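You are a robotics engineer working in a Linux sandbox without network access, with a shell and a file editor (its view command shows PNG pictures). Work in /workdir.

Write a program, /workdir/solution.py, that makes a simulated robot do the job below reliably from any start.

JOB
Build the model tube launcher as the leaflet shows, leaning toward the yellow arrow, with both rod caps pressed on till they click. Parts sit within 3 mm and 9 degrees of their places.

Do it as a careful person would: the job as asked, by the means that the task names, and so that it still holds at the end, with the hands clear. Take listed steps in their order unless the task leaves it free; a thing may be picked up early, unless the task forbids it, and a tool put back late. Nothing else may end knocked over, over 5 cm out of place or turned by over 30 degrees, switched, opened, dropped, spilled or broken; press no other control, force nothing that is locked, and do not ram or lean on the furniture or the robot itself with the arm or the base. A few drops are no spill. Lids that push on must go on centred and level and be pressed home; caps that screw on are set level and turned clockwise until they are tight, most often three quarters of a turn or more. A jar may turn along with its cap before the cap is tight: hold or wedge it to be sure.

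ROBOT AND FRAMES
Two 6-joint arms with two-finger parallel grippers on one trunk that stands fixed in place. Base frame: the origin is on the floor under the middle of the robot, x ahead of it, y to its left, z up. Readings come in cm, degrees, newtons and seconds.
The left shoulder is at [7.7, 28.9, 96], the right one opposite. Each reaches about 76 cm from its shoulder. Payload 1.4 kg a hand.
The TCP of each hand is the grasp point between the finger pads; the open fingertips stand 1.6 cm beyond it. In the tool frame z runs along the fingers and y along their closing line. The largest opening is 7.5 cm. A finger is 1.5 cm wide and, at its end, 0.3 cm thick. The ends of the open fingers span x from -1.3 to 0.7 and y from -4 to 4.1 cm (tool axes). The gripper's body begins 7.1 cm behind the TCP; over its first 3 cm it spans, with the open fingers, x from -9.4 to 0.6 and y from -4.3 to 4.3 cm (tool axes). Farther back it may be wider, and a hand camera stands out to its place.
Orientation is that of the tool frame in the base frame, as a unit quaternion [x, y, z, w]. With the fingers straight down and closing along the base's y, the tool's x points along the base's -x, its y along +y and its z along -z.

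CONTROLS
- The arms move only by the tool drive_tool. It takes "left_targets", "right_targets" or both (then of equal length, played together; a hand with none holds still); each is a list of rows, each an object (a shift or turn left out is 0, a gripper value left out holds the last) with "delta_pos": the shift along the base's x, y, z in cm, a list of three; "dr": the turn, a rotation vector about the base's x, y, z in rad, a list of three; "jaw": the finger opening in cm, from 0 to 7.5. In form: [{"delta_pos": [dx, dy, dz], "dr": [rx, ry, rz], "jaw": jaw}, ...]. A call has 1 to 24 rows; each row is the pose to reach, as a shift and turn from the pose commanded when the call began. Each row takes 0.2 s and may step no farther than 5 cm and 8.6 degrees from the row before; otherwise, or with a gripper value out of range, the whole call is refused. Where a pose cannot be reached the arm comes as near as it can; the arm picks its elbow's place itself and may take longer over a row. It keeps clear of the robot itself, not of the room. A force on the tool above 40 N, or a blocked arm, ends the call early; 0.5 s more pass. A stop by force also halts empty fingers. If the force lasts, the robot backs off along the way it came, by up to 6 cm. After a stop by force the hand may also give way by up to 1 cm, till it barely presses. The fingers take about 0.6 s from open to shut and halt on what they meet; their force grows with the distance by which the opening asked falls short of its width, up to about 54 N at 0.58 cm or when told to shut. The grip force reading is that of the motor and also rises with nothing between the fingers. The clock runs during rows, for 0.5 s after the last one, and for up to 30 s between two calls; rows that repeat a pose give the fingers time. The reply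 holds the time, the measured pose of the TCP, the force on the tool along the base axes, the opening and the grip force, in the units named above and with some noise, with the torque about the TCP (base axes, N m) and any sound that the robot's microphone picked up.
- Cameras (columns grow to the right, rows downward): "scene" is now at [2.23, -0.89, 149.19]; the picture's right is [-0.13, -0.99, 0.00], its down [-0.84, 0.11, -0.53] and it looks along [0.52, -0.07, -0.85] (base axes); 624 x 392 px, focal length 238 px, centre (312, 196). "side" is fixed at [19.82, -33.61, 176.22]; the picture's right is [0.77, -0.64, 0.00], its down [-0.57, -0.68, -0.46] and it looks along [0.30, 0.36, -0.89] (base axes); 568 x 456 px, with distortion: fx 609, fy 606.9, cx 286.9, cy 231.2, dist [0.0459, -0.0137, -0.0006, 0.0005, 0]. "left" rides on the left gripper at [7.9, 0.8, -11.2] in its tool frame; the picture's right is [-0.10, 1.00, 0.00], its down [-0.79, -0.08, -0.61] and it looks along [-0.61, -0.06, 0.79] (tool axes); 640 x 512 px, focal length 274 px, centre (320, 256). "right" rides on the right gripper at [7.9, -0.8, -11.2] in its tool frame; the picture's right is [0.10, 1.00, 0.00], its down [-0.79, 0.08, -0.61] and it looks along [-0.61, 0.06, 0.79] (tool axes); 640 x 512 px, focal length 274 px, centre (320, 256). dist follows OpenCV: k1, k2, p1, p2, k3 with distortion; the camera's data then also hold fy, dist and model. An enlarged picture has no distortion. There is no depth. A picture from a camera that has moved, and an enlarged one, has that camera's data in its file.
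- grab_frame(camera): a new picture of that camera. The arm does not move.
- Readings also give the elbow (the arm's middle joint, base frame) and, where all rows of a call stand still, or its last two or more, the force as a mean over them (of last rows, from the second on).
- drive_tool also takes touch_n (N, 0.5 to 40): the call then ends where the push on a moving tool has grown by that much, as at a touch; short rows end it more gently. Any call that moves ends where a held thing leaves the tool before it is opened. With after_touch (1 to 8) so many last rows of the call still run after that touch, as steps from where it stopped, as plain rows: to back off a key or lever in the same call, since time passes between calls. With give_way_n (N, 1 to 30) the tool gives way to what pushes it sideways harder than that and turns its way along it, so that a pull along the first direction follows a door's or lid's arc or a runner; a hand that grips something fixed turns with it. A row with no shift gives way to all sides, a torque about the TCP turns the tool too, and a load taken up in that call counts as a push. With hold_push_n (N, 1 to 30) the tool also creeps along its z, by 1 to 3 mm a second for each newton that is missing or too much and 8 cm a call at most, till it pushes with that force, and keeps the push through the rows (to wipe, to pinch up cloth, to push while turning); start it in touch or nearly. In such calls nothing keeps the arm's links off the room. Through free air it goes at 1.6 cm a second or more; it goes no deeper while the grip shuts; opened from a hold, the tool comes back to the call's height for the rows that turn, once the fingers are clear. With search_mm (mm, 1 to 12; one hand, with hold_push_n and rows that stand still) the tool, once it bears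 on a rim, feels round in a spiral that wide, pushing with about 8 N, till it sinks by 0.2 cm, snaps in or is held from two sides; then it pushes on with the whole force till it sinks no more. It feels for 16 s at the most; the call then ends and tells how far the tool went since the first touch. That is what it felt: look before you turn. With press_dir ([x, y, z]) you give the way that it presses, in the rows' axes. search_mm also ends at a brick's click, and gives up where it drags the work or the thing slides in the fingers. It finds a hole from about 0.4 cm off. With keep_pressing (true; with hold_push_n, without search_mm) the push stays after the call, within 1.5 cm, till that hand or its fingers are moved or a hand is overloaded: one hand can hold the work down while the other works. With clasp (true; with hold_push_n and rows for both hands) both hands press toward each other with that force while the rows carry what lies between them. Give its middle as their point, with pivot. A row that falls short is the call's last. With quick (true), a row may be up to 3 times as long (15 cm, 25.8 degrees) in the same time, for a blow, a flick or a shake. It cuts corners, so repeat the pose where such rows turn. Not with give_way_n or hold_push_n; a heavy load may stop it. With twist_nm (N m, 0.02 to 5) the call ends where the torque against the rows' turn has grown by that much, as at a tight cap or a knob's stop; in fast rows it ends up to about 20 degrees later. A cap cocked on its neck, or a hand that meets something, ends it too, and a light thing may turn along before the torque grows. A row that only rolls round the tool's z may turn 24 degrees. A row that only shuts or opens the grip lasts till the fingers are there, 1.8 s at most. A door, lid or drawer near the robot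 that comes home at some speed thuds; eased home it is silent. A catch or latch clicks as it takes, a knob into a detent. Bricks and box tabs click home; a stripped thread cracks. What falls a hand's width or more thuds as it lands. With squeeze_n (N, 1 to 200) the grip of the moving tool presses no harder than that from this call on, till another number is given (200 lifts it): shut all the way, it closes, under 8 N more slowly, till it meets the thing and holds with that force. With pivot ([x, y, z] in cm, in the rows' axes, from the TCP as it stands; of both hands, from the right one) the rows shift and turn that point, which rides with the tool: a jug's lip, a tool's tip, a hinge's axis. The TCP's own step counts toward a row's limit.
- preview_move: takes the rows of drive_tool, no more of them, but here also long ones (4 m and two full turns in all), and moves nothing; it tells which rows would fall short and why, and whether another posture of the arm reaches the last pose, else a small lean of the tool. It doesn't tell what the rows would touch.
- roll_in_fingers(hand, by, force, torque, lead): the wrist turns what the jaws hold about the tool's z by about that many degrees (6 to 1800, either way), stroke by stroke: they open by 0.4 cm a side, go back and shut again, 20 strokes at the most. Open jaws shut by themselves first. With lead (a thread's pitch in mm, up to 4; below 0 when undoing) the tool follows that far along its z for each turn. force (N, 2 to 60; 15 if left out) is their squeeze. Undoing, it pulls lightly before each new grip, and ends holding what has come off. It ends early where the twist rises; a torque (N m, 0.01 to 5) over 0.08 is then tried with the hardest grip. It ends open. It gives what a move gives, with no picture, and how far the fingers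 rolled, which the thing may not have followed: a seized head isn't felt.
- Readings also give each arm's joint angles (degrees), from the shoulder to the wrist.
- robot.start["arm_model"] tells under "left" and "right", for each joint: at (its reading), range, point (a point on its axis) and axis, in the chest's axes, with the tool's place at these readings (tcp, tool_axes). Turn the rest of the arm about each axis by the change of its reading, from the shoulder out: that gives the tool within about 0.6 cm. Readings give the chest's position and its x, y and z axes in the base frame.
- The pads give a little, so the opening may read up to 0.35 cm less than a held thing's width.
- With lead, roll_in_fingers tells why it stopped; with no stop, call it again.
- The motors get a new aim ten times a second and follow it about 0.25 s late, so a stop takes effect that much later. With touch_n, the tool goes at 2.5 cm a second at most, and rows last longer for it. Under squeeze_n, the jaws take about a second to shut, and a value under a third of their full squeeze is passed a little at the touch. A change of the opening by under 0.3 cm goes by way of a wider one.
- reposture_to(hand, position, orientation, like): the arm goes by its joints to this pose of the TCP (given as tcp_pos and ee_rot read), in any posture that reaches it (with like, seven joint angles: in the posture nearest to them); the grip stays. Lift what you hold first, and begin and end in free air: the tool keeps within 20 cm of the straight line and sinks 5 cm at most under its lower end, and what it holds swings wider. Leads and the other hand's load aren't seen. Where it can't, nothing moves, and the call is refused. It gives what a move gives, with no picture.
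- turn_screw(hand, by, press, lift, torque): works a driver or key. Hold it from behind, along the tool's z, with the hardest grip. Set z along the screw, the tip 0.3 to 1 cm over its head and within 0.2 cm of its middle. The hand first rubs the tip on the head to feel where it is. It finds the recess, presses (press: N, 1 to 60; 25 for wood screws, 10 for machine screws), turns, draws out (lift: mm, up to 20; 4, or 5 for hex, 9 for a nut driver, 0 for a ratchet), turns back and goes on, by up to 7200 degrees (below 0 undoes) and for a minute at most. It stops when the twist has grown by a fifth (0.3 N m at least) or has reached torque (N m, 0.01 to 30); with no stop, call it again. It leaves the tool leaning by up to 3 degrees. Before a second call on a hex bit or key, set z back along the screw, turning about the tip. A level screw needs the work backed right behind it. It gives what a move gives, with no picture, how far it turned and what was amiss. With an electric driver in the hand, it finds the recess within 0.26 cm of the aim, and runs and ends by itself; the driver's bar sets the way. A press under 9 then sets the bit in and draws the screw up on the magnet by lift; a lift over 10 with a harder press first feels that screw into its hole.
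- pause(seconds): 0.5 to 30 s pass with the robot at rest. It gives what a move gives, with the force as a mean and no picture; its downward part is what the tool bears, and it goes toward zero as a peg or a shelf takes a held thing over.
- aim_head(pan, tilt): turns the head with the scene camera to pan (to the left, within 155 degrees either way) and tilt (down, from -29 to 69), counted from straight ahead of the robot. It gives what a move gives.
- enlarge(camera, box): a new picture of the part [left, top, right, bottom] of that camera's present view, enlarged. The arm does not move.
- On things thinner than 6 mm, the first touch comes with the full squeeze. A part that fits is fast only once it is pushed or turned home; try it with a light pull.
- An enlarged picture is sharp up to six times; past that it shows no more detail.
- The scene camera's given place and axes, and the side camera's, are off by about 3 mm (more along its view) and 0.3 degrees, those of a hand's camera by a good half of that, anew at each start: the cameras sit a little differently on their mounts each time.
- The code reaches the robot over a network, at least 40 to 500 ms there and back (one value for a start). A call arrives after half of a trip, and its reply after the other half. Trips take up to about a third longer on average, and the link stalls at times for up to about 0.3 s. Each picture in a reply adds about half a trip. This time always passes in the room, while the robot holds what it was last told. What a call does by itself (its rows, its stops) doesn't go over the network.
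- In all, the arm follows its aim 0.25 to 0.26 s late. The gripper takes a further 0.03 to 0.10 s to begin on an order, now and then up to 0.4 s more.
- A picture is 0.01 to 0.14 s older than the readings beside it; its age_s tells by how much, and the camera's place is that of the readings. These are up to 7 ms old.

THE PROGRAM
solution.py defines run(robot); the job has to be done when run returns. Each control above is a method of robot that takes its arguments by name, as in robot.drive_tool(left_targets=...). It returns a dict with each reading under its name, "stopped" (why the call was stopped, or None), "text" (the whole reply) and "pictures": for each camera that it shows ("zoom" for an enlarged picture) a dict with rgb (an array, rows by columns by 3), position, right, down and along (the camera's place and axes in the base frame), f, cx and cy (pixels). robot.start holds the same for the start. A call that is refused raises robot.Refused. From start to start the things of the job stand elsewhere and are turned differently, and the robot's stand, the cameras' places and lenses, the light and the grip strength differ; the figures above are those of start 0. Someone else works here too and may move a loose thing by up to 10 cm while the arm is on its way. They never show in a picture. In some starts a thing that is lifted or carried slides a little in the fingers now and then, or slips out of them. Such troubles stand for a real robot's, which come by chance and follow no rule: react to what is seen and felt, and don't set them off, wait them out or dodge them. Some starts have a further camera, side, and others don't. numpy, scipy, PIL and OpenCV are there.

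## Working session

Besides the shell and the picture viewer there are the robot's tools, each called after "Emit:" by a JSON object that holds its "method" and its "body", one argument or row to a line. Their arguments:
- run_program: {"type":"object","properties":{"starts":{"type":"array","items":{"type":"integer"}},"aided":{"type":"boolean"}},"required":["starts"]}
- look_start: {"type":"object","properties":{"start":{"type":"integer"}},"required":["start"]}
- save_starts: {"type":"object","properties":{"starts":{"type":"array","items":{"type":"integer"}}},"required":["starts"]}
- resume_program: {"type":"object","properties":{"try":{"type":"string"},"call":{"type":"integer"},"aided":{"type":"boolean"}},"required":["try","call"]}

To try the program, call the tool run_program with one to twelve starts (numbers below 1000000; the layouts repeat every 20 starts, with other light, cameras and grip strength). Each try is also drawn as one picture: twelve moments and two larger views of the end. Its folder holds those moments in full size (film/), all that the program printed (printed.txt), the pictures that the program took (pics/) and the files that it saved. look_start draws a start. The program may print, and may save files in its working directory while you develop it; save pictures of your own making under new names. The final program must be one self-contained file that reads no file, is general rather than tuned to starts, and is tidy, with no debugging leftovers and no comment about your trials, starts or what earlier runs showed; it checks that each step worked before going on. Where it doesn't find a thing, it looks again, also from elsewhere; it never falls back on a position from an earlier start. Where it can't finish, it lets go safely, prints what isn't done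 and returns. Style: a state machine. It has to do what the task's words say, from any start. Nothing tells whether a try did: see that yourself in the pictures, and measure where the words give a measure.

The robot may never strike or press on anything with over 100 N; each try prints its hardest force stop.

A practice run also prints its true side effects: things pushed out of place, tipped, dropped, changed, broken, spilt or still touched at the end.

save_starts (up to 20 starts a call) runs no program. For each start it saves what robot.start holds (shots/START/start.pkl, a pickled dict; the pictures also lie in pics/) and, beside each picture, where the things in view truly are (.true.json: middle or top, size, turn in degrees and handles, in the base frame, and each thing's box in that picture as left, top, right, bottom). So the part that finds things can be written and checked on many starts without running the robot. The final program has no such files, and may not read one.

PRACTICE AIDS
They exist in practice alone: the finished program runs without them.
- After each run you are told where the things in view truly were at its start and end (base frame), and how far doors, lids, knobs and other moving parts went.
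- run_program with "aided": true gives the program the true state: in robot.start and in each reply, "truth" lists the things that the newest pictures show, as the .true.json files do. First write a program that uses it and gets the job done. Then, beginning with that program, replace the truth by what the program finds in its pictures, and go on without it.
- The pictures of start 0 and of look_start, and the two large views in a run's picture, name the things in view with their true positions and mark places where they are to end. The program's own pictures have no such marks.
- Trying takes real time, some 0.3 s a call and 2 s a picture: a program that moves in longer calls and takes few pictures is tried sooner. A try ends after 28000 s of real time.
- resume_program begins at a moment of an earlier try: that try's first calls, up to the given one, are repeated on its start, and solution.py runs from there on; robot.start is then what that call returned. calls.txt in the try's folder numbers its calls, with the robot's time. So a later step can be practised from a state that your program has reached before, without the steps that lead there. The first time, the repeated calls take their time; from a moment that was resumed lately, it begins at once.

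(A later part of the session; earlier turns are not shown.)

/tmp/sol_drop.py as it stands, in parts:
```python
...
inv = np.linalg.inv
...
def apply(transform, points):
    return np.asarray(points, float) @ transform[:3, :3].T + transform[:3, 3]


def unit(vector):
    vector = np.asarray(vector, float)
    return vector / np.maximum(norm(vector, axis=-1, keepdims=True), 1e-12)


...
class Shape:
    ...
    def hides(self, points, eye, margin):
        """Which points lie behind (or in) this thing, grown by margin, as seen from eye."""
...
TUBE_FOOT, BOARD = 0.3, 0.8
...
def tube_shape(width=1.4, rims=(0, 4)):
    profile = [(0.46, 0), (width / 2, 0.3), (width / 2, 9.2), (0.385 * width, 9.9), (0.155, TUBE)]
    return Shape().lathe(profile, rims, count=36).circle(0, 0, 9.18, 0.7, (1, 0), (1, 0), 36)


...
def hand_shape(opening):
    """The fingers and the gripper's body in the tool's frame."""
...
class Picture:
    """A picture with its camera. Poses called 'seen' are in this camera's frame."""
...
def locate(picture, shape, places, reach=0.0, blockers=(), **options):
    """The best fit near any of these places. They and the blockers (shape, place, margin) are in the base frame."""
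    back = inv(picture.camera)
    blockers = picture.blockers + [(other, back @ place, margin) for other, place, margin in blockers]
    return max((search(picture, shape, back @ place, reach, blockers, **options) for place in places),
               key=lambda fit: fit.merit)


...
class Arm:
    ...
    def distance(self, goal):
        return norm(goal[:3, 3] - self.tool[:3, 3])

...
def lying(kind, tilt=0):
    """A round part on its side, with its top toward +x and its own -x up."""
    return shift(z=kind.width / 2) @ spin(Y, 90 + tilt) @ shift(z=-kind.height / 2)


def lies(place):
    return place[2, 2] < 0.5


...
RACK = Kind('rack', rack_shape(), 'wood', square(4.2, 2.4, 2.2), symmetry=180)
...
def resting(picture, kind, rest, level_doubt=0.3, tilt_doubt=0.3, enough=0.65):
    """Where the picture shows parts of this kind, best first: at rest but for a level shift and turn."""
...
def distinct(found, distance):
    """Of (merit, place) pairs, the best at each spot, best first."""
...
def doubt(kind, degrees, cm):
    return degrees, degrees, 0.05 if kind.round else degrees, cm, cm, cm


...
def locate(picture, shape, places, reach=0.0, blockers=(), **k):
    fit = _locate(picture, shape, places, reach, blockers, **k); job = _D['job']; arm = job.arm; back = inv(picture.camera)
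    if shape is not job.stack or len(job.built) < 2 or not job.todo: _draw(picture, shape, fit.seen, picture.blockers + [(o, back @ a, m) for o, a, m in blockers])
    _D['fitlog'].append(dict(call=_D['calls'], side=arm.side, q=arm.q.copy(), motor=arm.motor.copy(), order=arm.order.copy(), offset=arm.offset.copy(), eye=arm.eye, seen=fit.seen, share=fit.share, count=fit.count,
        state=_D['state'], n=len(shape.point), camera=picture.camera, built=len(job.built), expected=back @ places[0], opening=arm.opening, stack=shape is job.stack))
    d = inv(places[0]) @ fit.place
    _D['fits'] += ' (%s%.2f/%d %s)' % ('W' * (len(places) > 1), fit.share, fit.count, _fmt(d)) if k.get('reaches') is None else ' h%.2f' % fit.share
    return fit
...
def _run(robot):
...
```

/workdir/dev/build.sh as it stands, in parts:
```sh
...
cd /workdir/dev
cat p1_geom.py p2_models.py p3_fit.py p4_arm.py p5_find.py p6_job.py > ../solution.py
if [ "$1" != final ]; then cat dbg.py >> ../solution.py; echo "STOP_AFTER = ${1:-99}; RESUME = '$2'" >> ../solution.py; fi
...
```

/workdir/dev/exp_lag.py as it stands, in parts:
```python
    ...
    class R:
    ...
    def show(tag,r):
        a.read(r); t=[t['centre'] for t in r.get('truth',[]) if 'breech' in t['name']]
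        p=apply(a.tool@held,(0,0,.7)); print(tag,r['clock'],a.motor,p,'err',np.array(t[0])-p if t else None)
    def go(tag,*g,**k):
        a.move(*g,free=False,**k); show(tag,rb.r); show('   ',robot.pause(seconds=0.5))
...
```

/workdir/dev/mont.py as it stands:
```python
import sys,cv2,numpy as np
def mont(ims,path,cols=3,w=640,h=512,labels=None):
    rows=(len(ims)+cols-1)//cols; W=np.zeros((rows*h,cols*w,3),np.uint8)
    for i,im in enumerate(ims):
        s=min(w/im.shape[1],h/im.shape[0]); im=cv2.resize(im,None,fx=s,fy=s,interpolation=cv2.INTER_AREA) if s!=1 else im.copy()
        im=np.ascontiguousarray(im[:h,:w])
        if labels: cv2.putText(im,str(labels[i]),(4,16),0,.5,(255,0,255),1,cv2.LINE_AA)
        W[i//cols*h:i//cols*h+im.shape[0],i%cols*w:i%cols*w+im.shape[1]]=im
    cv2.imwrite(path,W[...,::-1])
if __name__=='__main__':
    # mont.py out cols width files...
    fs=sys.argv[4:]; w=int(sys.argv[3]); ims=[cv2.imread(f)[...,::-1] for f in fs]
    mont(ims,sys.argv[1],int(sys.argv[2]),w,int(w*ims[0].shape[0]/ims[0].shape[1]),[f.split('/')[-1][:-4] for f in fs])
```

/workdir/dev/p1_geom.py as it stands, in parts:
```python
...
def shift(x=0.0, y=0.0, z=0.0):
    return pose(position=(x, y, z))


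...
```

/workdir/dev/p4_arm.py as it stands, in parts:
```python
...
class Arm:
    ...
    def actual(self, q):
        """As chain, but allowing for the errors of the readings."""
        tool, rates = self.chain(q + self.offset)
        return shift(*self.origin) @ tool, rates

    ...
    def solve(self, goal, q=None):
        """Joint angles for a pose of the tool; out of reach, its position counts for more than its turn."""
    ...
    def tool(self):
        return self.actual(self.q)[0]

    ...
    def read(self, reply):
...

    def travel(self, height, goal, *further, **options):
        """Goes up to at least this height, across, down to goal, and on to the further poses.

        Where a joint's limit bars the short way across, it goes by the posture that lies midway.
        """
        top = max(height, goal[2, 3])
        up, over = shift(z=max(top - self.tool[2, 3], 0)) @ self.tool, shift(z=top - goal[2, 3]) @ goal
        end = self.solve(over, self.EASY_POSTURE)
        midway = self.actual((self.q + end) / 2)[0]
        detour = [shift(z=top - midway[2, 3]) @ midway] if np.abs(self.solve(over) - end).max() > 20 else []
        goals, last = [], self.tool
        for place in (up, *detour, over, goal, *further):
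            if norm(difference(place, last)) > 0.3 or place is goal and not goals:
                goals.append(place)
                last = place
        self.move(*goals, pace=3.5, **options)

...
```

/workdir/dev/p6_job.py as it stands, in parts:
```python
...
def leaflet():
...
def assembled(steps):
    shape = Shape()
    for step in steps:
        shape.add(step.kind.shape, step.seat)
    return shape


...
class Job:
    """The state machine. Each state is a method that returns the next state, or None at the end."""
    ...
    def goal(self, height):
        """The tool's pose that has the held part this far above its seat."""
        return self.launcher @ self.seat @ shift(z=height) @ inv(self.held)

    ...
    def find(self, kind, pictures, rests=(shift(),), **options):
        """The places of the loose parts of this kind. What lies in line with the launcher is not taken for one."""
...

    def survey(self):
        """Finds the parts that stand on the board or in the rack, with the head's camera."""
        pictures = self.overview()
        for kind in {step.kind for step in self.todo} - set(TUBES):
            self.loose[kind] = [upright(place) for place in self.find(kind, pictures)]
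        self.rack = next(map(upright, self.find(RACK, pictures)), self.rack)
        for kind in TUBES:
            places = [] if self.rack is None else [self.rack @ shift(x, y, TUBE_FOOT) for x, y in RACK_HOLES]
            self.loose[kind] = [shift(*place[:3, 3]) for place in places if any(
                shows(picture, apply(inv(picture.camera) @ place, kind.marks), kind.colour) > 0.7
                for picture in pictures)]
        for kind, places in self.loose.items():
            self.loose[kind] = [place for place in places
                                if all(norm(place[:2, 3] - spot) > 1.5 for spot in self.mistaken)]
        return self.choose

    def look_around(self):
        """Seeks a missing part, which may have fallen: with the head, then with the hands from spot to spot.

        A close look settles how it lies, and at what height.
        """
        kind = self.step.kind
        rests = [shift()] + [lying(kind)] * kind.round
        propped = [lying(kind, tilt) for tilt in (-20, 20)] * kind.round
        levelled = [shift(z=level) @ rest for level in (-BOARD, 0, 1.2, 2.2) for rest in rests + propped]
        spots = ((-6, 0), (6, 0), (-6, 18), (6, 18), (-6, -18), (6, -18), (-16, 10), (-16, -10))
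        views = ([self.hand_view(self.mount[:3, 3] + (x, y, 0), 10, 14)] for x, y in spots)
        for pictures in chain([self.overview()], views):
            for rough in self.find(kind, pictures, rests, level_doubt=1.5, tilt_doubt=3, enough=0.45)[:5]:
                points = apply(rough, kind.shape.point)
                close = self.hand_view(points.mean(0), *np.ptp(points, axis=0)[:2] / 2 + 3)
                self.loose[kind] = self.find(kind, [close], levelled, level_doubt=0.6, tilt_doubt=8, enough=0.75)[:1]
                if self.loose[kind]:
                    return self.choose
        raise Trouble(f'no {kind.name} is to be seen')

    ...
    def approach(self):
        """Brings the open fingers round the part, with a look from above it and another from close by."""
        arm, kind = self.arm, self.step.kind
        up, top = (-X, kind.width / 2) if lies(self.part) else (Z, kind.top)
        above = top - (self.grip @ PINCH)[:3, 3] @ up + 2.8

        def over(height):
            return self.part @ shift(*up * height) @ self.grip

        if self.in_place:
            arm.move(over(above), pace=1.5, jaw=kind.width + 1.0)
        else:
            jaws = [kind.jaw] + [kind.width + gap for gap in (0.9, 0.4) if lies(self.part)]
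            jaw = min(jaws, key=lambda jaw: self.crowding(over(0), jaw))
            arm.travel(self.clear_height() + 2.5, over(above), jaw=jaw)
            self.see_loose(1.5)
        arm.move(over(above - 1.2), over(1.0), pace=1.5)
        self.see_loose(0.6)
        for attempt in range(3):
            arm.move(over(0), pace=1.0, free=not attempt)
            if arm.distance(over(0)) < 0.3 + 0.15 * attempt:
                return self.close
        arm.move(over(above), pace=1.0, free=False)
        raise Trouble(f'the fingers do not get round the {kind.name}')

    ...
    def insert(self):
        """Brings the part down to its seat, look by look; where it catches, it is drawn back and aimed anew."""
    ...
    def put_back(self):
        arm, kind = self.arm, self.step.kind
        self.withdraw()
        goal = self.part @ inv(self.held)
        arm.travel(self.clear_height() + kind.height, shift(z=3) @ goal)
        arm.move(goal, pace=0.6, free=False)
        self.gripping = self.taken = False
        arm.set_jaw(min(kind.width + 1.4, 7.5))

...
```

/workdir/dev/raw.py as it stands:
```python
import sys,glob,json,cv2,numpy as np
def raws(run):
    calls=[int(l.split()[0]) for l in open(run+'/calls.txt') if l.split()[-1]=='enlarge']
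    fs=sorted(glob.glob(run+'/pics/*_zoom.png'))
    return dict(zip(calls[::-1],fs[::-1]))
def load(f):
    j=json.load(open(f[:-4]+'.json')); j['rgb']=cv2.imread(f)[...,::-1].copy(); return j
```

Emit:
{"method": "resume_program", "body": {
  "try": "029_start53",
  "call": 74,
  "aided": true
}}

```text
start 53: the program ran to its end; ended at 233 s after 12 calls; force stops 0; side effects: tl breech is still touched; picture: runs/032_start53/film.png
truly, at the start (base frame, cm): launcher cradle middle [59.6, 22.0, 78.4], turned -90.0 degrees; breech plate middle [51.9, 22.0, 75.5], turned -90.0 degrees; spacer middle [44.0, -10.0, 76.1], turned -90.0 degrees; spacer middle [44.0, -15.5, 76.1], turned -90.0 degrees; guide plate middle [43.1, 22.0, 75.3], turned -90.0 degrees; red launch tube middle [58.0, -12.0, 80.3], turned -90.0 degrees; blue launch tube middle [58.0, -21.6, 80.3], turned -90.0 degrees; red launch tube middle [58.0, -16.8, 80.3], turned -90.0 degrees; blue launch tube middle [52.0, -16.8, 80.3], turned -90.0 degrees; red launch tube middle [52.0, -12.0, 80.3], turned -90.0 degrees; blue launch tube middle [52.0, -21.6, 80.3], turned -90.0 degrees; rod cap middle [44.0, -21.0, 75.6], turned -90.0 degrees; rod cap middle [44.0, -26.5, 75.6], turned -90.0 degrees; launcher mount middle [48.5, 3.0, 77.7], turned -90.0 degrees; teal t-shirt middle [44.8, -40.5, 76.2], its own corners (two of the hem, then the upper outer ends) [[49.9, -38.2, 74.3], [44.4, -41.1, 74.2], [41.6, -34.3, 74.1], [49.2, -52.0, 74.1]], the middle of its top edge [40.3, -44.0, 74.2], 22% lying open; launcher board middle [51.5, 3.0, 75.5], turned -90.0 degrees
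truly, at the end (base frame, cm): launcher cradle middle [47.6, 3.0, 82.9], turned -89.0 degrees; breech plate middle [51.6, 13.1, 94.7], turned -88.0 degrees; spacer middle [44.0, -10.0, 76.1], turned -90.0 degrees; spacer middle [44.0, -15.5, 76.1], turned -90.0 degrees; guide plate middle [43.1, 22.0, 75.3], turned -90.0 degrees; red launch tube middle [58.0, -12.0, 80.3], turned -90.0 degrees; blue launch tube middle [58.0, -21.6, 80.3], turned -90.0 degrees; red launch tube middle [58.0, -16.8, 80.3], turned -90.0 degrees; blue launch tube middle [52.0, -16.8, 80.3], turned -90.0 degrees; red launch tube middle [52.0, -12.0, 80.3], turned -90.0 degrees; blue launch tube middle [52.0, -21.6, 80.3], turned -90.0 degrees; rod cap middle [44.0, -21.0, 75.6], turned -90.0 degrees; rod cap middle [44.0, -26.5, 75.6], turned -90.0 degrees; launcher mount middle [48.5, 3.0, 77.7], turned -90.0 degrees; launcher board middle [51.5, 3.0, 75.5], turned -90.0 degrees; teal t-shirt middle [44.8, -40.5, 76.2], its own corners (two of the hem, then the upper outer ends) [[49.9, -38.2, 74.3], [44.4, -41.1, 74.2], [41.6, -34.3, 74.1], [49.2, -52.0, 74.1]], the middle of its top edge [40.3, -44.0, 74.2], 22% lying open
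start 203.8 [  7.8  72.5  32.5  69.9  77.  -80.2] [60.  22.  77.7] err [-0.6  0.4  0.2]
up 206.6 [  7.8  63.3  20.7  83.3  77.3 -79.1] [60.2 22.  91.1] err [-0.8  0.4  0.1]
    207.7 [  7.8  63.3  20.7  83.3  77.4 -79.1] [60.2 22.1 91.1] err [-0.8  0.4  0.1]
across 211.8 [ 22.6  31.   74.3  55.2  86.  -64.7] [51.3 13.3 93.5] err [-0.4  0.2  0.2]
    213.0 [ 22.6  31.   74.1  55.1  86.  -64.7] [51.4 13.2 93.7] err [-0.3  0.2  0.2]
back 216.7 [  8.4  58.7  28.3  83.3  77.4 -79.2] [58.2 21.9 91.6] err [-0.5  0.2  0.2]
    217.8 [  8.3  58.7  28.3  83.3  77.4 -79.3] [58.2 21.9 91.6] err [-0.5  0.2  0.2]
across 221.5 [ 22.6  31.6  71.5  56.   86.  -64.7] [52.1 12.9 94.6] err [-0.3  0.3  0.2]
    222.7 [ 22.6  31.6  71.4  56.   86.  -64.7] [52.1 12.9 94.6] err [-0.3  0.3  0.2]
side 226.6 [ -6.6  -8.4 118.4  53.2  75.4 -92.7] [37.2 32.8 95.1] err [-0.3  0.1  0.3]
    227.7 [ -6.6  -8.4 118.4  53.2  75.3 -92.8] [37.2 32.8 95.1] err [-0.3  0.1  0.3]
ret 231.7 [ 22.7  31.4  72.2  55.5  86.1 -64.6] [52.  12.9 94.5] err [-0.4  0.2  0.2]
    232.8 [ 22.8  31.4  72.2  55.6  86.1 -64.6] [52.  12.9 94.5] err [-0.4  0.2  0.2]
```

```bash
cd /workdir; cat >> dev/exp_lag.py <<'E'
def PLAN(a,go,show):
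    up=shift(z=13)@a.tool; end=shift(z=5)@a.actual(np.array([40.4,24,90.8,36.8,95.5,-49.8]))[0]
    play=a.play
    def cut(tag,n,*g,pace=3.5):
        a.play=lambda orders,jaw=None: play(orders[:n]); go(tag,*g,pace=pace); a.play=play; show('   ',a.robot.pause(seconds=0.5))
    a.robot.pause=ROBOT[0].pause
    cut('up+across',17,up,end)
    go('back',up,pace=3.5); cut('across',9,end)
    go('back',up,pace=3.5); cut('across4',4,end)
    go('side',shift(-8,25,0)@end,pace=3.5); cut('ret',7,end)
    go('back',shift(-5,0,3)@up,pace=3.5); cut('across',7,end)
ROBOT=[]; _run=run
def run(robot): ROBOT.append(robot); _run(robot)
E
cat dev/p1_geom.py dev/p2_models.py dev/p3_fit.py dev/p4_arm.py dev/exp_lag.py > solution.py
```

```text
(no output)
```

Emit:
{"method": "resume_program", "body": {
  "try": "029_start53",
  "call": 74,
  "aided": true
}}

```text
start 53: the program crashed; ended at 219 s after 6 calls; force stops 0; side effects: tl breech is still touched; picture: runs/033_start53/film.png
truly, at the start (base frame, cm): launcher cradle middle [59.6, 22.0, 78.4], turned -90.0 degrees; breech plate middle [51.9, 22.0, 75.5], turned -90.0 degrees; spacer middle [44.0, -10.0, 76.1], turned -90.0 degrees; spacer middle [44.0, -15.5, 76.1], turned -90.0 degrees; guide plate middle [43.1, 22.0, 75.3], turned -90.0 degrees; red launch tube middle [58.0, -12.0, 80.3], turned -90.0 degrees; blue launch tube middle [58.0, -21.6, 80.3], turned -90.0 degrees; red launch tube middle [58.0, -16.8, 80.3], turned -90.0 degrees; blue launch tube middle [52.0, -16.8, 80.3], turned -90.0 degrees; red launch tube middle [52.0, -12.0, 80.3], turned -90.0 degrees; blue launch tube middle [52.0, -21.6, 80.3], turned -90.0 degrees; rod cap middle [44.0, -21.0, 75.6], turned -90.0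 degrees; rod cap middle [44.0, -26.5, 75.6], turned -90.0 degrees; launcher mount middle [48.5, 3.0, 77.7], turned -90.0 degrees; teal t-shirt middle [44.8, -40.5, 76.2], its own corners (two of the hem, then the upper outer ends) [[49.9, -38.2, 74.3], [44.4, -41.1, 74.2], [41.6, -34.3, 74.1], [49.2, -52.0, 74.1]], the middle of its top edge [40.3, -44.0, 74.2], 22% lying open; launcher board middle [51.5, 3.0, 75.5], turned -90.0 degrees
truly, at the end (base frame, cm): launcher cradle middle [47.6, 3.0, 82.9], turned -89.0 degrees; breech plate middle [46.4, 10.8, 90.3], turned -91.0 degrees; spacer middle [44.0, -10.0, 76.1], turned -90.0 degrees; spacer middle [44.0, -15.5, 76.1], turned -90.0 degrees; guide plate middle [43.1, 22.0, 75.3], turned -90.0 degrees; red launch tube middle [58.0, -12.0, 80.3], turned -90.0 degrees; blue launch tube middle [58.0, -21.6, 80.3], turned -90.0 degrees; red launch tube middle [58.0, -16.8, 80.3], turned -90.0 degrees; blue launch tube middle [52.0, -16.8, 80.3], turned -90.0 degrees; red launch tube middle [52.0, -12.0, 80.3], turned -90.0 degrees; blue launch tube middle [52.0, -21.6, 80.3], turned -90.0 degrees; rod cap middle [44.0, -21.0, 75.6], turned -90.0 degrees; rod cap middle [44.0, -26.5, 75.6], turned -90.0 degrees; launcher mount middle [48.5, 3.0, 77.7], turned -90.0 degrees; launcher board middle [51.5, 3.0, 75.5], turned -90.0 degrees; teal t-shirt middle [44.8, -40.5, 76.2], its own corners (two of the hem, then the upper outer ends) [[49.9, -38.2, 74.3], [44.4, -41.1, 74.2], [41.6, -34.3, 74.1], [49.2, -52.0, 74.1]], the middle of its top edge [40.3, -44.0, 74.2], 22% lying open
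start 203.8 [  7.8  72.5  32.5  69.9  77.  -80.2] [60.  22.  77.7] err [-0.6  0.4  0.2]
up+across 208.2 [ 28.5  27.8  77.7  50.6  86.7 -60.1] [49.6  8.5 94.7] err [-3.7  2.1 -4.4]
    209.3 [ 28.6  27.7  79.6  50.5  87.3 -59.6] [48.9  9.  93.7] err [-0.9  0.6 -0.7]
    210.5 [ 28.6  27.7  79.1  50.5  87.3 -59.6] [49.1  8.9 94. ] err [-0.3  0.3  0.3]
back 214.8 [  7.7  63.8  20.8  85.   76.4 -82.7] [59.6 22.  90.7] err [0.2 0.1 1.5]
    216.0 [  7.7  63.8  21.1  85.1  76.4 -82.8] [59.5 22.  90.5] err [-0.8  0.3 -0. ]
Traceback (most recent call last):
  File "solution.py", line 756, in run
    def run(robot): ROBOT.append(robot); _run(robot)
                                         ~~~~^^^^^^^
  File "solution.py", line 739, in run
    PLAN(a,go,show)
    ~~~~^^^^^^^^^^^
  File "solution.py", line 751, in PLAN
    go('back',up,pace=3.5); cut('across',9,end)
                            ~~~^^^^^^^^^^^^^^^^
  File "solution.py", line 748, in cut
    a.play=lambda orders,jaw=None: play(orders[:n]); go(tag,*g,pace=pace); a.play=play; show('   ',a.robot.pause(seconds=0.5))
                                                     ~~^^^^^^^^^^^^^^^^^^
  File "solution.py", line 737, in go
    a.move(*g,free=False,**k); show(tag,rb.r); show('   ',robot.pause(seconds=0.5))
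    ~~~~~~^^^^^^^^^^^^^^^^^^^
  File "solution.py", line 668, in move
    self.play(orders + orders[-1:], jaw)
    ~~~~~~~~~^^^^^^^^^^^^^^^^^^^^^^^^^^^
  File "solution.py", line 748, in <lambda>
    a.play=lambda orders,jaw=None: play(orders[:n]); go(tag,*g,pace=pace); a.play=play; show('   ',a.robot.pause(seconds=0.5))
                                   ~~~~^^^^^^^^^^^^
  File "solution.py", line 654, in play
    self.drive(rows, batch[-1])
    ~~~~~~~~~~^^^^^^^^^^^^^^^^^
  File "solution.py", line 638, in drive
    raise Trouble(f'the {self.side} arm stopped: {reason}')
<run_path>.Trouble: the left arm stopped: stopped in row 9 (left hand): the arm was blocked; the commanded pose is now the measured one
```

```bash
cd /workdir; awk '/DROP red/{f=1} f' runs/029_start49/log.txt | grep -vE "^ +#[0-9]+ obs|recover|survey|loose" | cut -c1-200 | head -60
```

```text
DROP red tube [ 51.24 -11.71  95.49]
  #224 heard 'thud'
Trouble: dropped
#227 revisit 
  #229 check  (0.66/333 -1.5 0 1.4 r 0.2 0.0 -0.1) h0.99 (0.26/32 0 -0.1 4.7 r 0.5 0.0 0.0) (W0.32/41 0 -0.3 7.8 r -0.2 0 0.0) 
Trouble: the red tube is not in its place
#233 choose red tube t=459 
  #236 see -26.3 -2.4 -45.8 r 0 0.6 -0.2  (0.91/130 1.3 1.8 -1.2 r -0.2 -0.3 0)
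  #238 see -6.9 0.5 -9.9 r -0.1 -0.1 -0.1  (0.88/127 0.5 0.1 -0.2 r 0 0 0.0)
#241 carry open 1.16
  #259 check  (0.61/395 0.2 -0.1 0.3 r 0.1 0.3 -0.2) h0.99 (0.50/58 0 -0.8 0.6 r -0.4 0.0 0) (W0.43/56 0 -0.2 9.0 r 0.2 0.0 0.0) 
#259 choose blue tube t=510 
  #262 see -25.6 3.0 -46.6 r 0.2 -0.3 -0.1  (0.94/134 1.8 -2.6 -1.3 r -0.1 0.0 0.0)
  #264 see -5.7 -1.3 -9.2 r -0.2 -0.4 -0.1  (0.84/120 -0.4 1.0 -1.2 r -0.2 0.4 0.0)
#267 carry open 1.19
  #298 check  (0.61/476 1.1 -0.1 0.7 r -0.1 -0.1 -0.4) h0.97 (0.85/99 0 -0.2 -0.3 r -0.2 0.0 0) (W0.55/70 0.1 -0.2 5.0 r -0.2 0.1 0.0) 
#298 choose red tube t=582 
  #301 see -25.6 0.5 -47.5 r -0.1 -0.2 0.4  (0.92/132 2.4 -1.5 -1.2 r -0.2 -0.2 0.0)
  #303 see -5.7 -0.7 -9.9 r 0.1 -0.1 0.0  (0.87/125 0 0.4 -1.2 r 0 0.1 0.0)
#306 carry open 1.16
DROP red tube [ 57.15 -16.30 100.79]
  #309 heard 'thud'
Trouble: dropped
#312 revisit 
  #314 check  (0.60/458 -0.1 -2.1 -0.3 r -0.7 0.2 -0.6) h0.97 (0.25/28 0 -1.5 -0.6 r 1.7 0.0 0) (W0.19/27 0 0.1 15.9 r -0.1 0 0.0) 
Trouble: the red tube is not in its place
#318 choose red tube t=628 
#318 look_around 
  #320 rough [ 54.80 -16.50  75.60] [-0.99 -0.13 -0.04]; [ 49.10 -12.60  74.80] [-1.00 -0.06  0.00]; [ 56.90 -16.60  74.50] [ 0.99  0.09 -0.08]
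  #322 CLOSE [ 53.70 -16.40  76.80] [-0.99 -0.12 -0.03]; [ 53.50 -16.40  75.90] [-0.97 -0.11  0.22]
#322 choose red tube t=641 
  #324 see -6.8 -1.4 -28.1 r 0.2 -1.9 -0.1  (0.91/149 -1.5 -1.4 0.9 r 0.4 -2.0 0)
  #326 see -3.7 -1.9 -8.9 r 0.1 -0.3 0.1  (0.95/155 -0.7 -1.9 0.6 r -0.1 0.0 0.0)
#329 carry open 1.16
#329 lay_down 
#334 choose red tube t=702 
  #339 see 23.3 1.6 -32.0 r 0.1 -1.6 0.9  (0.63/101 -1.5 -2.7 3.7 r -0.8 5.5 0) (W0.80/129 6.7 6.1 6.3 r -0.4 1.5 0.0)
  #341 see 9.0 0.4 -4.1 r -0.2 1.0 0.1  (0.77/123 1.3 -0.1 5.7 r -0.2 -0.9 0)
Trouble: the fingers do not get round the red tube
#349 choose red tube t=741 
#349 look_around 
  #351 rough [ 49.10 -12.60  74.80] [-1.00 -0.06 -0.00]; [35.40 -9.60 74.80] [-0.57  0.82 -0.00]; [ 36.60 -10.70  73.60] [ 0.58 -0.81 -0.07]
  #353 CLOSE [ 47.90 -12.60  74.70] [-0.95 -0.13 -0.28]; [ 48.80 -12.50  74.50] [ 0.93  0.13  0.33]
#353 choose red tube t=754 
  #355 see 2.3 -1.3 -25.7 r 0.1 -0.7 -0.1  (0.78/111 -9.8 -3.1 -3.4 r 0.2 -0.1 0)
  #357 see -5.2 -2.8 -9.4 r 0.1 0.4 -0.2  (0.86/131 -3.2 -2.0 1.8 r 0 1.2 0)
#361 carry open 1.16
#361 lay_down 
#366 choose red tube t=817 
  #370 see 21.3 4.2 -11.8 r 0.0 -5.2 0.4  (0.76/121 -14.9 -4.6 9.5 r -0.4 5.2 0.0)
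  #372 see 2.8 0.8 -7.9 r -0.3 8.3 0.3  (0.68/107 1.6 -0.6 0.8 r -0.6 -4.8 0) (W0.81/127 11.5 7.6 8.1 r -0.5 -8.5 0)
#376 carry open 1.16
Trouble: the launcher is not seen where it should be
#419 choose red tube t=963 
#419 look_around 
  #421 rough 
  #424 rough [36.10 -7.20 74.40] [-0.58  0.82  0.00]
  #426 CLOSE 
Trouble: the right arm has no straight way to its goal
#430 choose red tube t=1024 
```

```bash
cd /workdir; awk '/DROP red/{f=1} f' runs/029_start51/log.txt | grep -vE "^ +#[0-9]+ obs|recover|survey|loose" | cut -c1-200 | head -60; grep -B3 -A3 "rod cap is not where" runs/029_start49/log.txt | cut -c1-200
```

```text
DROP red tube [ 56.92 -11.21  97.83]
  #307 heard 'thud'
Trouble: dropped
#310 revisit 
  #312 check  (0.56/480 0.3 -1.3 -0.4 r -0.2 0.0 0) h0.96 (0.31/38 0 -0.5 5.5 r 1.4 0.1 0.0) (W0.28/36 0 -0.4 7.4 r 0.1 0 0) 
Trouble: the red tube is not in its place
#316 choose red tube t=639 
  #319 see -26.5 -0.8 -45.6 r 0.2 -0.3 -0.1  (0.30/41 0.2 -11.2 -9.8 r -3.9 -0.7 0.0) (W0.41/58 -18.6 -12.9 -2.5 r -4.7 -0.8 0.0)
Trouble: the red tube is not where it was
#323 choose red tube t=659 
  #326 see -26.5 -2.5 -44.1 r 0.3 0.1 -0.1  (0.96/137 -1.3 1.1 -0.5 r -0.1 0.1 0)
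  #328 see -4.9 0.9 -9.9 r 0.1 -0.4 0.0  (0.92/134 0.7 -1.6 -0.3 r -0.1 0.2 0.0)
#332 carry open 1.15
  #350 check  (0.54/462 -0.8 -0.5 0.3 r -0.3 0.3 -0.5) h0.91 (0.69/79 0 -1.2 -0.1 r -0.4 0.0 0.0) (W0.46/56 0 -0.9 12.6 r -0.1 0.0 0.0) 
#350 choose blue tube t=714 
  #352 see -28.5 0.1 -47.2 r 0.1 -0.3 0.2  (0.90/129 -0.5 -1.3 -1.2 r -0.2 0 0)
  #354 see -6.6 0 -9.2 r 0.1 -0.5 0.2  (0.83/121 -0.1 -0.2 -0.2 r -0.1 0.1 0.0)
#357 carry open 1.15
  #375 check  (0.62/633 -0.6 0.6 0.4 r -0.1 -0.2 -0.1) h0.93 (0.72/92 0 -0.8 0.4 r -0.4 0.1 0) (W0.46/63 0 0.2 14.9 r 0.0 0.0 0.0) 
#375 choose red tube t=764 
#375 look_around 
  #379 rough [ 55.20 -12.40  74.50] [-0.98 -0.18 -0.04]; [ 55.30 -12.30  75.00] [ 0.99  0.17  0.00]; [ 57.60 -11.80  75.40] [ 0.98  0.18  0.03]
  #381 CLOSE [ 54.00 -11.90  75.30] [-0.97 -0.17 -0.18]; [ 53.90 -11.90  75.00] [-0.99 -0.16  0.03]
#381 choose red tube t=782 
  #384 see -16.5 -1.4 -27.8 r 0.5 0.1 0.1  (0.25/10 -1.4 3.6 -1.0 r -3.4 -1.3 0) (W0.40/62 -40.1 -6.4 3.3 r -2.0 10.4 0)
Trouble: the red tube is not where it was
#388 choose red tube t=829 
  #391 see -27.0 -0.1 -45.7 r 0 -0.2 -0.2  (0.40/55 -0.7 -10.6 -8.8 r -4.1 -0.8 0) (W0.41/58 -16.2 -11.6 -4.1 r -4.4 -0.9 0.0)
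Trouble: the red tube is not where it was
#395 choose red tube t=848 
#395 look_around 
  #397 rough [ 55.10 -12.40  74.70] [-0.98 -0.18 -0.04]; [ 56.30 -12.20  74.70] [ 0.99  0.16 -0.02]; [ 54.10 -12.20  76.10] [ 0.98  0.19  0.08]
  #399 CLOSE [ 54.20 -11.90  74.80] [-0.95 -0.16 -0.26]; [ 53.50 -12.00  75.10] [-0.97 -0.15  0.20]
#399 choose red tube t=859 
  #402 see -15.7 -1.5 -29.8 r 0.6 0.4 -0.2  (0.24/33 -25.5 -4.2 8.1 r -0.9 1.2 0) (W0.33/29 -5.6 4.8 31.4 r -1.8 0.2 0)
Trouble: the red tube is not where it was
#406 choose red tube t=906 
#406 look_around 
  #408 rough [ 55.20 -12.40  74.60] [-0.98 -0.18 -0.04]; [ 55.30 -12.30  75.00] [ 0.99  0.17  0.00]; [ 56.50 -12.10  74.90] [-0.98 -0.17 -0.00]
  #410 CLOSE [ 53.50 -12.00  75.00] [-0.97 -0.16  0.17]; [ 54.10 -11.90  75.00] [-0.95 -0.17 -0.25]
#410 choose red tube t=918 
  #412 see -9.2 -0.8 -38.9 r 0.3 3.6 0.3  (0.80/37 -1.4 0.2 -6.2 r 0.1 4.3 0.0)
  #414 see -3.4 -4.6 -18.7 r 0.6 0.4 1.2  (0.80/37 -2.5 -5.7 0.0 r -1.4 0.3 0.0)
Trouble: the fingers do not get round the red tube
#422 choose red tube t=974 
#422 look_around 
  #424 rough [ 55.10 -12.40  74.70] [-0.98 -0.18 -0.04]; [ 57.10 -12.30  73.90] [ 0.99  0.14 -0.08]; [ 55.20 -12.30  75.00] [ 0.99  0.17  0.00]
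  #426 CLOSE [ 54.00 -11.90  75.50] [-0.97 -0.17 -0.16]; [ 53.80 -12.00  75.10] [-0.98 -0.16  0.06]
#426 choose red tube t=985 
  #429 see -15.7 -0.5 -27.8 r 0.4 0.0 -0.1  (0.25/11 -0.9 3.5 -0.5 r -3.2 -0.7 0.0) (W0.54/81 -1.5 -3.2 -26.7 r 0.4 -10.2 0)
Trouble: the red tube is not where it was
#433 choose red tube t=1032 
#433 look_around 
  #435 rough [ 55.10 -12.40  74.70] [-0.98 -0.18 -0.04]; [ 56.30 -12.20  74.70] [ 0.99  0.16 -0.02]; [ 54.10 -12.20  76.10] [ 0.98  0.19  0.08]
  #437 CLOSE [ 53.90 -11.90  75.50] [-0.98 -0.17 -0.15]; [ 53.50 -12.00  75.20] [-0.97 -0.16  0.18]
#437 choose red tube t=1041 
  #439 see -0.8 -0.7 -17.4 r -0.1 -8.7 0.0  (0.44/72 -10.8 -4.2 3.3 r -2.0 -7.4 0) (W0.89/143 -6.0 -1.9 10.3 r 0.4 -8.6 0.0)
  #441 see -3.7 -0.4 -9.5 r 0 -0.2 0.1  (0.85/138 0.1 -0.7 0.7 r -0.1 0 0)
#446 carry open 1.15
#446 lay_down 
  #152 check  (0.64/129 -0.8 -0.8 -0.2 r -0.1 0.4 0.3) h0.65 (0.69/88 -0.2 -0.5 0.4 r -0.3 -0.1 0.2) (0.99/311 -0.5 -0.2 0.5 r -0.1 -0.5 0.0) 
#152 choose rod cap t=295 
  #157 see -17.0 0.7 -30.5 r 0 -0.1 -0.1  (0.12/10 9.7 -12.4 12.1 r 0.1 0.2 0.0) (W0.14/12 2.7 -12.6 10.1 r 0.0 -0.1 0.0)
Trouble: the rod cap is not where it was
#157 recover rod cap t=310 open 3.56
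#157 survey 
   loose {'rod cap': [[48.3, -25.9, 74.9, 0], [43.9, -26.2, 74.9, 0]], 'red tube': [[51.9, -11.7, 75.1, 0], [57.9, -16.5, 75.1, 0], [57.9, -11.7, 75.1, 0]], 'blue tube': [[51.9, -21.3, 75.1, 0], [51.9
```

```bash
cd /workdir/dev; cat > sub.py <<'E'
def sub(f,a,b):
    f='/workdir/dev/'+f; s=open(f).read(); assert s.count(a)==1,(f,a,s.count(a)); open(f,'w').write(s.replace(a,b))
E
python3 - <<'E'
from sub import sub
sub('p4_arm.py','''    def travel(self, height, goal, *further, **options):
''','''    def drawn_in(self, place, height):
        """This pose at another height, drawn toward the shoulder till the elbow is well bent.

        For a while after a stretched elbow has bent, the hand is centimetres from where it is read.
        """
        place = shift(z=height - place[2, 3]) @ place
        inward = shift(*0.5 * unit((self.pivots[0] - place[:3, 3]) * (1, 1, 0)))
        for _ in range(14):
            if self.solve(place, self.EASY_POSTURE)[2] > self.EASY_ELBOW + 5:
                break
            place = inward @ place
        return place

    def travel(self, height, goal, *further, **options):
''')
sub('p4_arm.py','''        up, over = shift(z=max(top - self.tool[2, 3], 0)) @ self.tool, shift(z=top - goal[2, 3]) @ goal
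''','''        up, over = self.drawn_in(self.tool, max(top, self.tool[2, 3])), self.drawn_in(goal, top)
''')
sub('p4_arm.py',"detour = [shift(z=top - midway[2, 3]) @ midway] if","detour = [self.drawn_in(midway, top)] if")
sub('p6_job.py',"        goal = self.part @ inv(self.held)\n","        goal = self.part @ self.grip @ inv(self.held @ self.hold)\n")
E
grep -n "held @ self.hold" p6_job.py; python3 - <<'E'
import numpy as np
# held = inv(hold)@S  (S: slide of the part in its own frame);  tool = part @ lean @ inv(held), lean = grip @ inv(hold)
E
```

```text
578:        goal = self.part @ self.grip @ inv(self.held @ self.hold)
```

```bash
cd /workdir/dev; python3 - <<'E'
from sub import sub
sub('p6_job.py','''                self.loose[kind] = self.find(kind, [close], levelled, level_doubt=0.6, tilt_doubt=8, enough=0.75)[:1]
''','''                places = self.find(kind, [close], levelled, level_doubt=0.6, tilt_doubt=8, enough=0.75)
                self.loose[kind] = [place for place in places if not self.sunk(kind, place)][:1]
''')
sub('p6_job.py','''    def survey(self):
''','''    def sunk(self, kind, place):
        """Whether a part that lay there would be partly in the table or in the rack."""
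        axis = apply(place, np.linspace(0, kind.height * Z, 8))
        in_rack = self.rack is not None and RACK.shape.hides(apply(inv(self.rack), axis), 1000 * Z, 0).any()
        return lies(place) and (in_rack or axis[:, 2].min() < self.level - BOARD)

    def survey(self):
''')
sub('p6_job.py',"arm.distance(over(0)) < 0.3 + 0.15 * attempt:","arm.distance(over(0)) < 0.3 + (0.35 if lies(self.part) else 0.15) * attempt:")
E
cat > t_close.py <<'E'
from lib import *
import time
for s,cs in ((51,(381,399,410,426,437)),(49,(322,353,426))):
  run=f'/workdir/runs/029_start{s}'; R=raws(run); S=pickle.load(open(sorted(glob.glob(run+'/state*.pkl'))[-1],'rb'))
  j=Job.__new__(Job); j.mount,j.launcher,j.rack=S['mount'],S['launcher'],S['rack']; j.stack=assembled(leaflet()[:9])
  F={f['call']:f for f in pickle.load(open(run+'/fits.pkl','rb')) if f['state']=='find'}
  for c in cs:
    f=F[c]; pic=Picture(load(R[c])); pic.camera=f['camera']; kind=RED_TUBE
    t=time.time(); found=[]
    rests=[shift()]+[lying(kind,a) for a in (0,20,-20)]
    for lv,rest in product((-.8,0,1.2,2.2),rests): found+=resting(pic,kind,shift(z=f['level']+lv)@rest,.6,8,.5)
    print(s,c,'%.0fs'%(time.time()-t),'; '.join('%.2f %s %s %s'%(m,'S'*bool(j.sunk(kind,p)),np.round(apply(p,(0,0,kind.height/2))-(0,0,f['level']),1),p[:3,2]) for m,p in distinct(found,kind.size)[:5]))
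E
python3 t_close.py; python3 - <<'E'
import sys,os; sys.path.insert(0,'/workdir/dev')
from raw import *
fs=[raws('/workdir/runs/029_start51')[c] for c in (381,399,441)]+[raws('/workdir/runs/029_start49')[c] for c in (322,353,341)]
os.system('python3 /workdir/dev/mont.py /workdir/pics/m0.png 3 520 '+' '.join(fs))
E
```

```text
51 381 26s 0.79 S [ 54.  -11.9   0.6] [-0.97 -0.17 -0.18]; 0.78 S [ 53.9 -11.9   0.3] [-0.99 -0.16  0.03]; 0.72 S [ 54.6 -11.8   0.1] [0.95 0.16 0.26]; 0.67 S [ 55.1 -11.7   1. ] [0.99 0.16 0.03]; 0.67 S [ 53.9 -11.9   1. ] [0.97 0.16 0.2 ]
51 399 22s 0.82 S [ 54.2 -11.9   0.2] [-0.95 -0.16 -0.26]; 0.77 S [ 53.5 -12.    0.4] [-0.97 -0.15  0.2 ]; 0.71 S [ 54.3 -11.9   0.1] [0.94 0.16 0.31]; 0.68 S [ 55.1 -11.7   0.4] [-0.98 -0.16  0.12]; 0.67 S [ 55.3 -11.7   0.6] [0.99 0.16 0.05]
51 410 24s 0.82 S [ 53.5 -12.    0.4] [-0.97 -0.16  0.17]; 0.81 S [ 54.1 -11.9   0.3] [-0.95 -0.17 -0.25]; 0.72 S [ 54.2 -11.9   0.4] [0.95 0.17 0.27]; 0.70 S [ 55.1 -11.7   0.5] [-0.98 -0.16  0.14]; 0.69 S [ 56.3 -11.5   0.5] [ 0.96  0.15 -0.24]
51 426 22s 0.81 S [ 54.  -11.9   0.8] [-0.97 -0.17 -0.16]; 0.80 S [ 53.8 -12.    0.4] [-0.98 -0.16  0.06]; 0.71 S [ 54.2 -11.9   0.4] [0.94 0.16 0.28]; 0.68 S [ 55.2 -11.8   0.3] [-0.98 -0.16  0.11]; 0.67 S [ 56.3 -11.6   0.4] [ 0.96  0.15 -0.24]
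51 437 24s 0.82 S [ 53.9 -11.9   0.9] [-0.98 -0.17 -0.15]; 0.77 S [ 53.5 -12.    0.6] [-0.97 -0.16  0.18]; 0.71 S [ 54.2 -11.9   0.3] [0.95 0.16 0.26]; 0.68 S [ 55.1 -11.7   0.5] [-0.98 -0.16  0.12]; 0.67 S [ 55.3 -11.7   0.6] [0.99 0.16 0.05]
49 322 52s 0.90 S [ 53.7 -16.4   2. ] [-0.99 -0.12 -0.03]; 0.81 S [ 53.5 -16.4   1.1] [-0.97 -0.11  0.22]; 0.73 S [ 56.1 -16.1   1.1] [ 0.97  0.11 -0.22]; 0.70 S [ 55.2 -16.2   1.3] [-0.98 -0.12  0.13]; 0.66 S [ 54.8 -16.3   1.1] [0.94 0.12 0.32]
49 353 32s 0.88 S [ 47.9 -12.6  -0.1] [-0.95 -0.13 -0.28]; 0.81 S [ 48.8 -12.5  -0.3] [0.93 0.13 0.33]; 0.74 S [ 47.8 -12.7  -1. ] [-0.99 -0.12  0.09]; 0.69 S [ 49.3 -12.4   0.4] [0.98 0.13 0.14]; 0.69 S [ 46.5 -12.8  -0.4] [-0.95 -0.13 -0.27]
49 426 51s 
```

View /workdir/pics/m0.png

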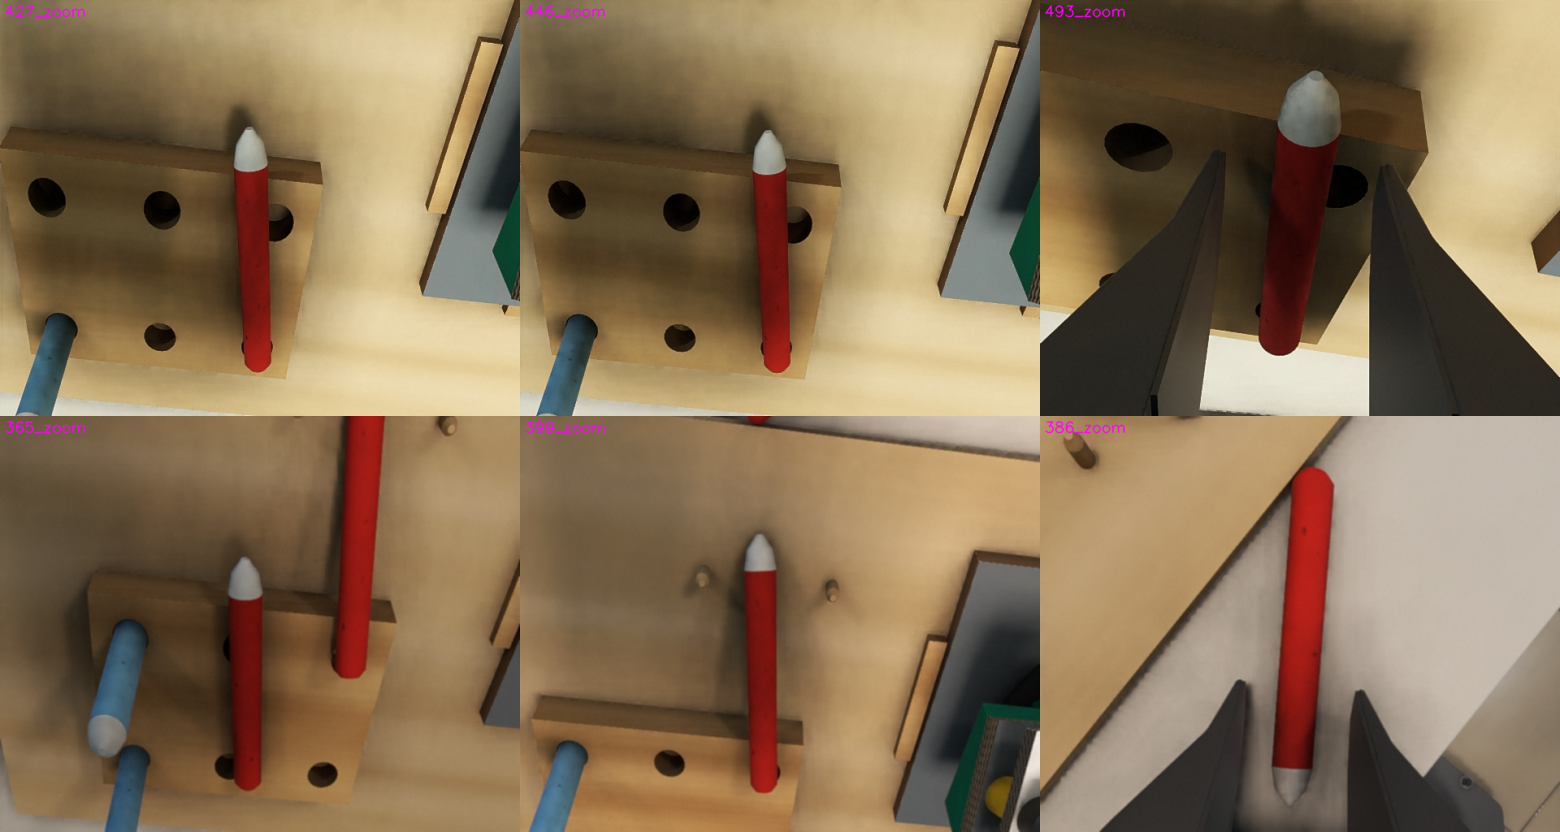

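```bash
cd /workdir/dev; cat > t_w.py <<'E'
from lib import *
import time
for s in (51,49,54):
  run=f'/workdir/runs/029_start{s}'; R=raws(run)
  F=[f for f in pickle.load(open(run+'/fits.pkl','rb')) if f['state'].startswith('approach') and 'tube' in f['state'] and f['share']>.75]
  S=pickle.load(open(sorted(glob.glob(run+'/state*.pkl'))[-1],'rb'))
  for f in F[:4]+F[-3:]:
    pic=Picture(load(R[f['call']])); pic.camera=f['camera']; pic.blockers=[(hand_shape(f['opening']),inv(f['eye']),.12)]; out=[]
    ly=lies(f['camera']@f['seen'])
    for w in (1.3,1.35,1.4):
        fit=locate(pic,tube_shape(w),[f['camera']@f['seen']],.6,[] if ly else [(RACK.shape,S['rack'],.1)],sigma=doubt(RED_TUBE,5 if ly else 1,.7))
        out.append('%.2f %s'%(fit.share,np.round((apply(fit.place,(0,0,8))-apply(f['camera']@f['seen'],(0,0,8)))*10,1)))
    print(s,f['call'],'L' if ly else 'S',' | '.join(out))
for s,cs in ((51,(381,399,410)),(49,(322,353))):
  run=f'/workdir/runs/029_start{s}'; R=raws(run); S=pickle.load(open(sorted(glob.glob(run+'/state*.pkl'))[-1],'rb'))
  j=Job.__new__(Job); j.mount,j.launcher,j.rack=S['mount'],S['launcher'],S['rack']
  F={f['call']:f for f in pickle.load(open(run+'/fits.pkl','rb')) if f['state']=='find'}
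  for c in cs:
    f=F[c]; pic=Picture(load(R[c])); pic.camera=f['camera']; kind=RED_TUBE; kind.shape=tube_shape(1.3)
    t=time.time(); found=[]
    rests=[lying(kind,a) for a in (0,20,-20)]
    for lv,rest in product((-.8,0,1.2,2.2),rests): found+=resting(pic,kind,shift(z=f['level']+lv)@rest,.6,8,.5)
    print(s,c,'%.0fs'%(time.time()-t),'; '.join('%.2f %s %s %s'%(m,'S'*bool(j.sunk(kind,p)),np.round(apply(p,(0,0,kind.height/2))-(0,0,f['level']),1),p[:3,2]) for m,p in distinct(found,kind.size)[:3]))
E
python3 t_w.py
```

```text
51 248 S 0.70 [-9.3 -0.6  6.7] | 0.76 [-4.6 -0.3  3.4] | 0.85 [0. 0. 0.]
51 250 S 0.64 [-9.1 -0.6  3.6] | 0.72 [-3.3 -0.2  1.3] | 0.85 [ 0.  0. -0.]
51 272 S 0.68 [-9.4 -0.6  6.8] | 0.76 [-4.7 -0.3  3.5] | 0.88 [ 0.  0. -0.]
51 274 S 0.72 [-9.3 -0.6  3.7] | 0.79 [-4.5 -0.3  1.8] | 0.90 [ 0.  0. -0.]
51 457 L 0.91 [ 0.9 -0.2 10.3] | 0.97 [ 0.7 -0.4  5.8] | 0.89 [-0.  0.  0.]
51 487 S 0.79 [-9.4 -0.5  6.6] | 0.86 [-4.7 -0.3  3.4] | 0.96 [ 0.  0. -0.]
51 489 S 0.71 [-9.2 -0.6  4.9] | 0.82 [-4.8 -0.3  1.9] | 0.90 [ 0.  0. -0.]
49 217 S 0.78 [-8.5 -0.3  6. ] | 0.86 [-3.6 -0.1  2.6] | 0.92 [-0.  -0.   0.1]
49 219 S 0.71 [-8.9 -0.7  4.5] | 0.69 [-3.4 -0.2  1.3] | 0.84 [0. 0. 0.]
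49 236 S 0.73 [-8.6 -0.6  6.2] | 0.80 [-4.1 -0.3  3. ] | 0.91 [-0.  -0.   0.1]
49 238 S 0.70 [-8.9 -0.4  4.6] | 0.77 [-4.5 -0.2  1.7] | 0.88 [0. 0. 0.]
49 357 L 0.87 [-5.8 -1.4  7.1] | 0.93 [-3.5 -0.9  4.3] | 0.88 [ 0.  0. -0.]
49 370 L 0.68 [ 0.2 -0.2  4.5] | 0.81 [-0.   0.1  0.3] | 0.78 [-0.1  0.1 -1. ]
49 372 L 0.84 [ 0.5 -0.2  7. ] | 0.84 [ 0.5 -0.2  5.6] | 0.80 [-0.1  0.1 -0.7]
54 242 S 0.68 [-9.5 -0.4  8.1] | 0.79 [-4.9 -0.2  3.4] | 0.88 [0. 0. 0.]
54 244 S 0.67 [-9.4 -0.6  3.6] | 0.73 [-4.4 -0.2  1.7] | 0.81 [ 0.  0. -0.]
54 266 S 0.73 [-9.3 -0.4  6.5] | 0.86 [-4.6 -0.2  3.3] | 0.93 [-0. -0.  0.]
54 268 S 0.77 [-9.3 -0.5  3.5] | 0.86 [-4.8 -0.2  1.8] | 0.95 [ 0. -0. -0.]
54 342 S 0.70 [-9.  -0.6  4.6] | 0.79 [-4.8 -0.3  1.8] | 0.90 [ 0. -0. -0.]
54 364 S 0.80 [-9.2 -0.4  6.7] | 0.87 [-4.7 -0.2  3.4] | 0.98 [ 0.  0. -0.]
54 366 S 0.74 [-9.  -0.6  4.7] | 0.81 [-5.  -0.3  2.8] | 0.92 [ 0.  0. -0.]
51 381 25s 0.91  [ 53.2 -12.    2.4] [-0.99 -0.16 -0.02]; 0.70 S [ 52.5 -12.1   2.3] [-0.95 -0.15  0.27]; 0.69  [ 53.3 -11.9   3. ] [-0.95 -0.16 -0.26]
51 399 25s 0.90  [ 53.3 -12.    2.4] [-0.99 -0.16 -0.02]; 0.72 S [ 52.6 -12.1   2.5] [-0.96 -0.16 -0.25]; 0.67 S [ 52.4 -12.1   2.7] [0.93 0.16 0.33]
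51 410 27s 0.90  [ 53.3 -12.    2.3] [-0.99 -0.17 -0.02]; 0.73 S [ 52.6 -12.1   2.4] [-0.95 -0.15  0.26]; 0.70 S [ 55.4 -11.6   2.1] [ 0.94  0.15 -0.31]
49 322 58s 0.83  [ 53.3 -16.4   3.1] [-0.99 -0.12 -0.03]; 0.72 S [ 52.5 -16.5   3.1] [-0.95 -0.11  0.3 ]; 0.70 S [ 55.  -16.2   3. ] [ 0.95  0.11 -0.3 ]
49 353 34s 0.99  [ 47.3 -12.6   1.6] [-0.94 -0.13 -0.3 ]; 0.76  [ 47.4 -12.6   1.7] [0.94 0.13 0.31]; 0.73 S [ 47.2 -12.7   1.3] [-0.99 -0.12  0.01]
```

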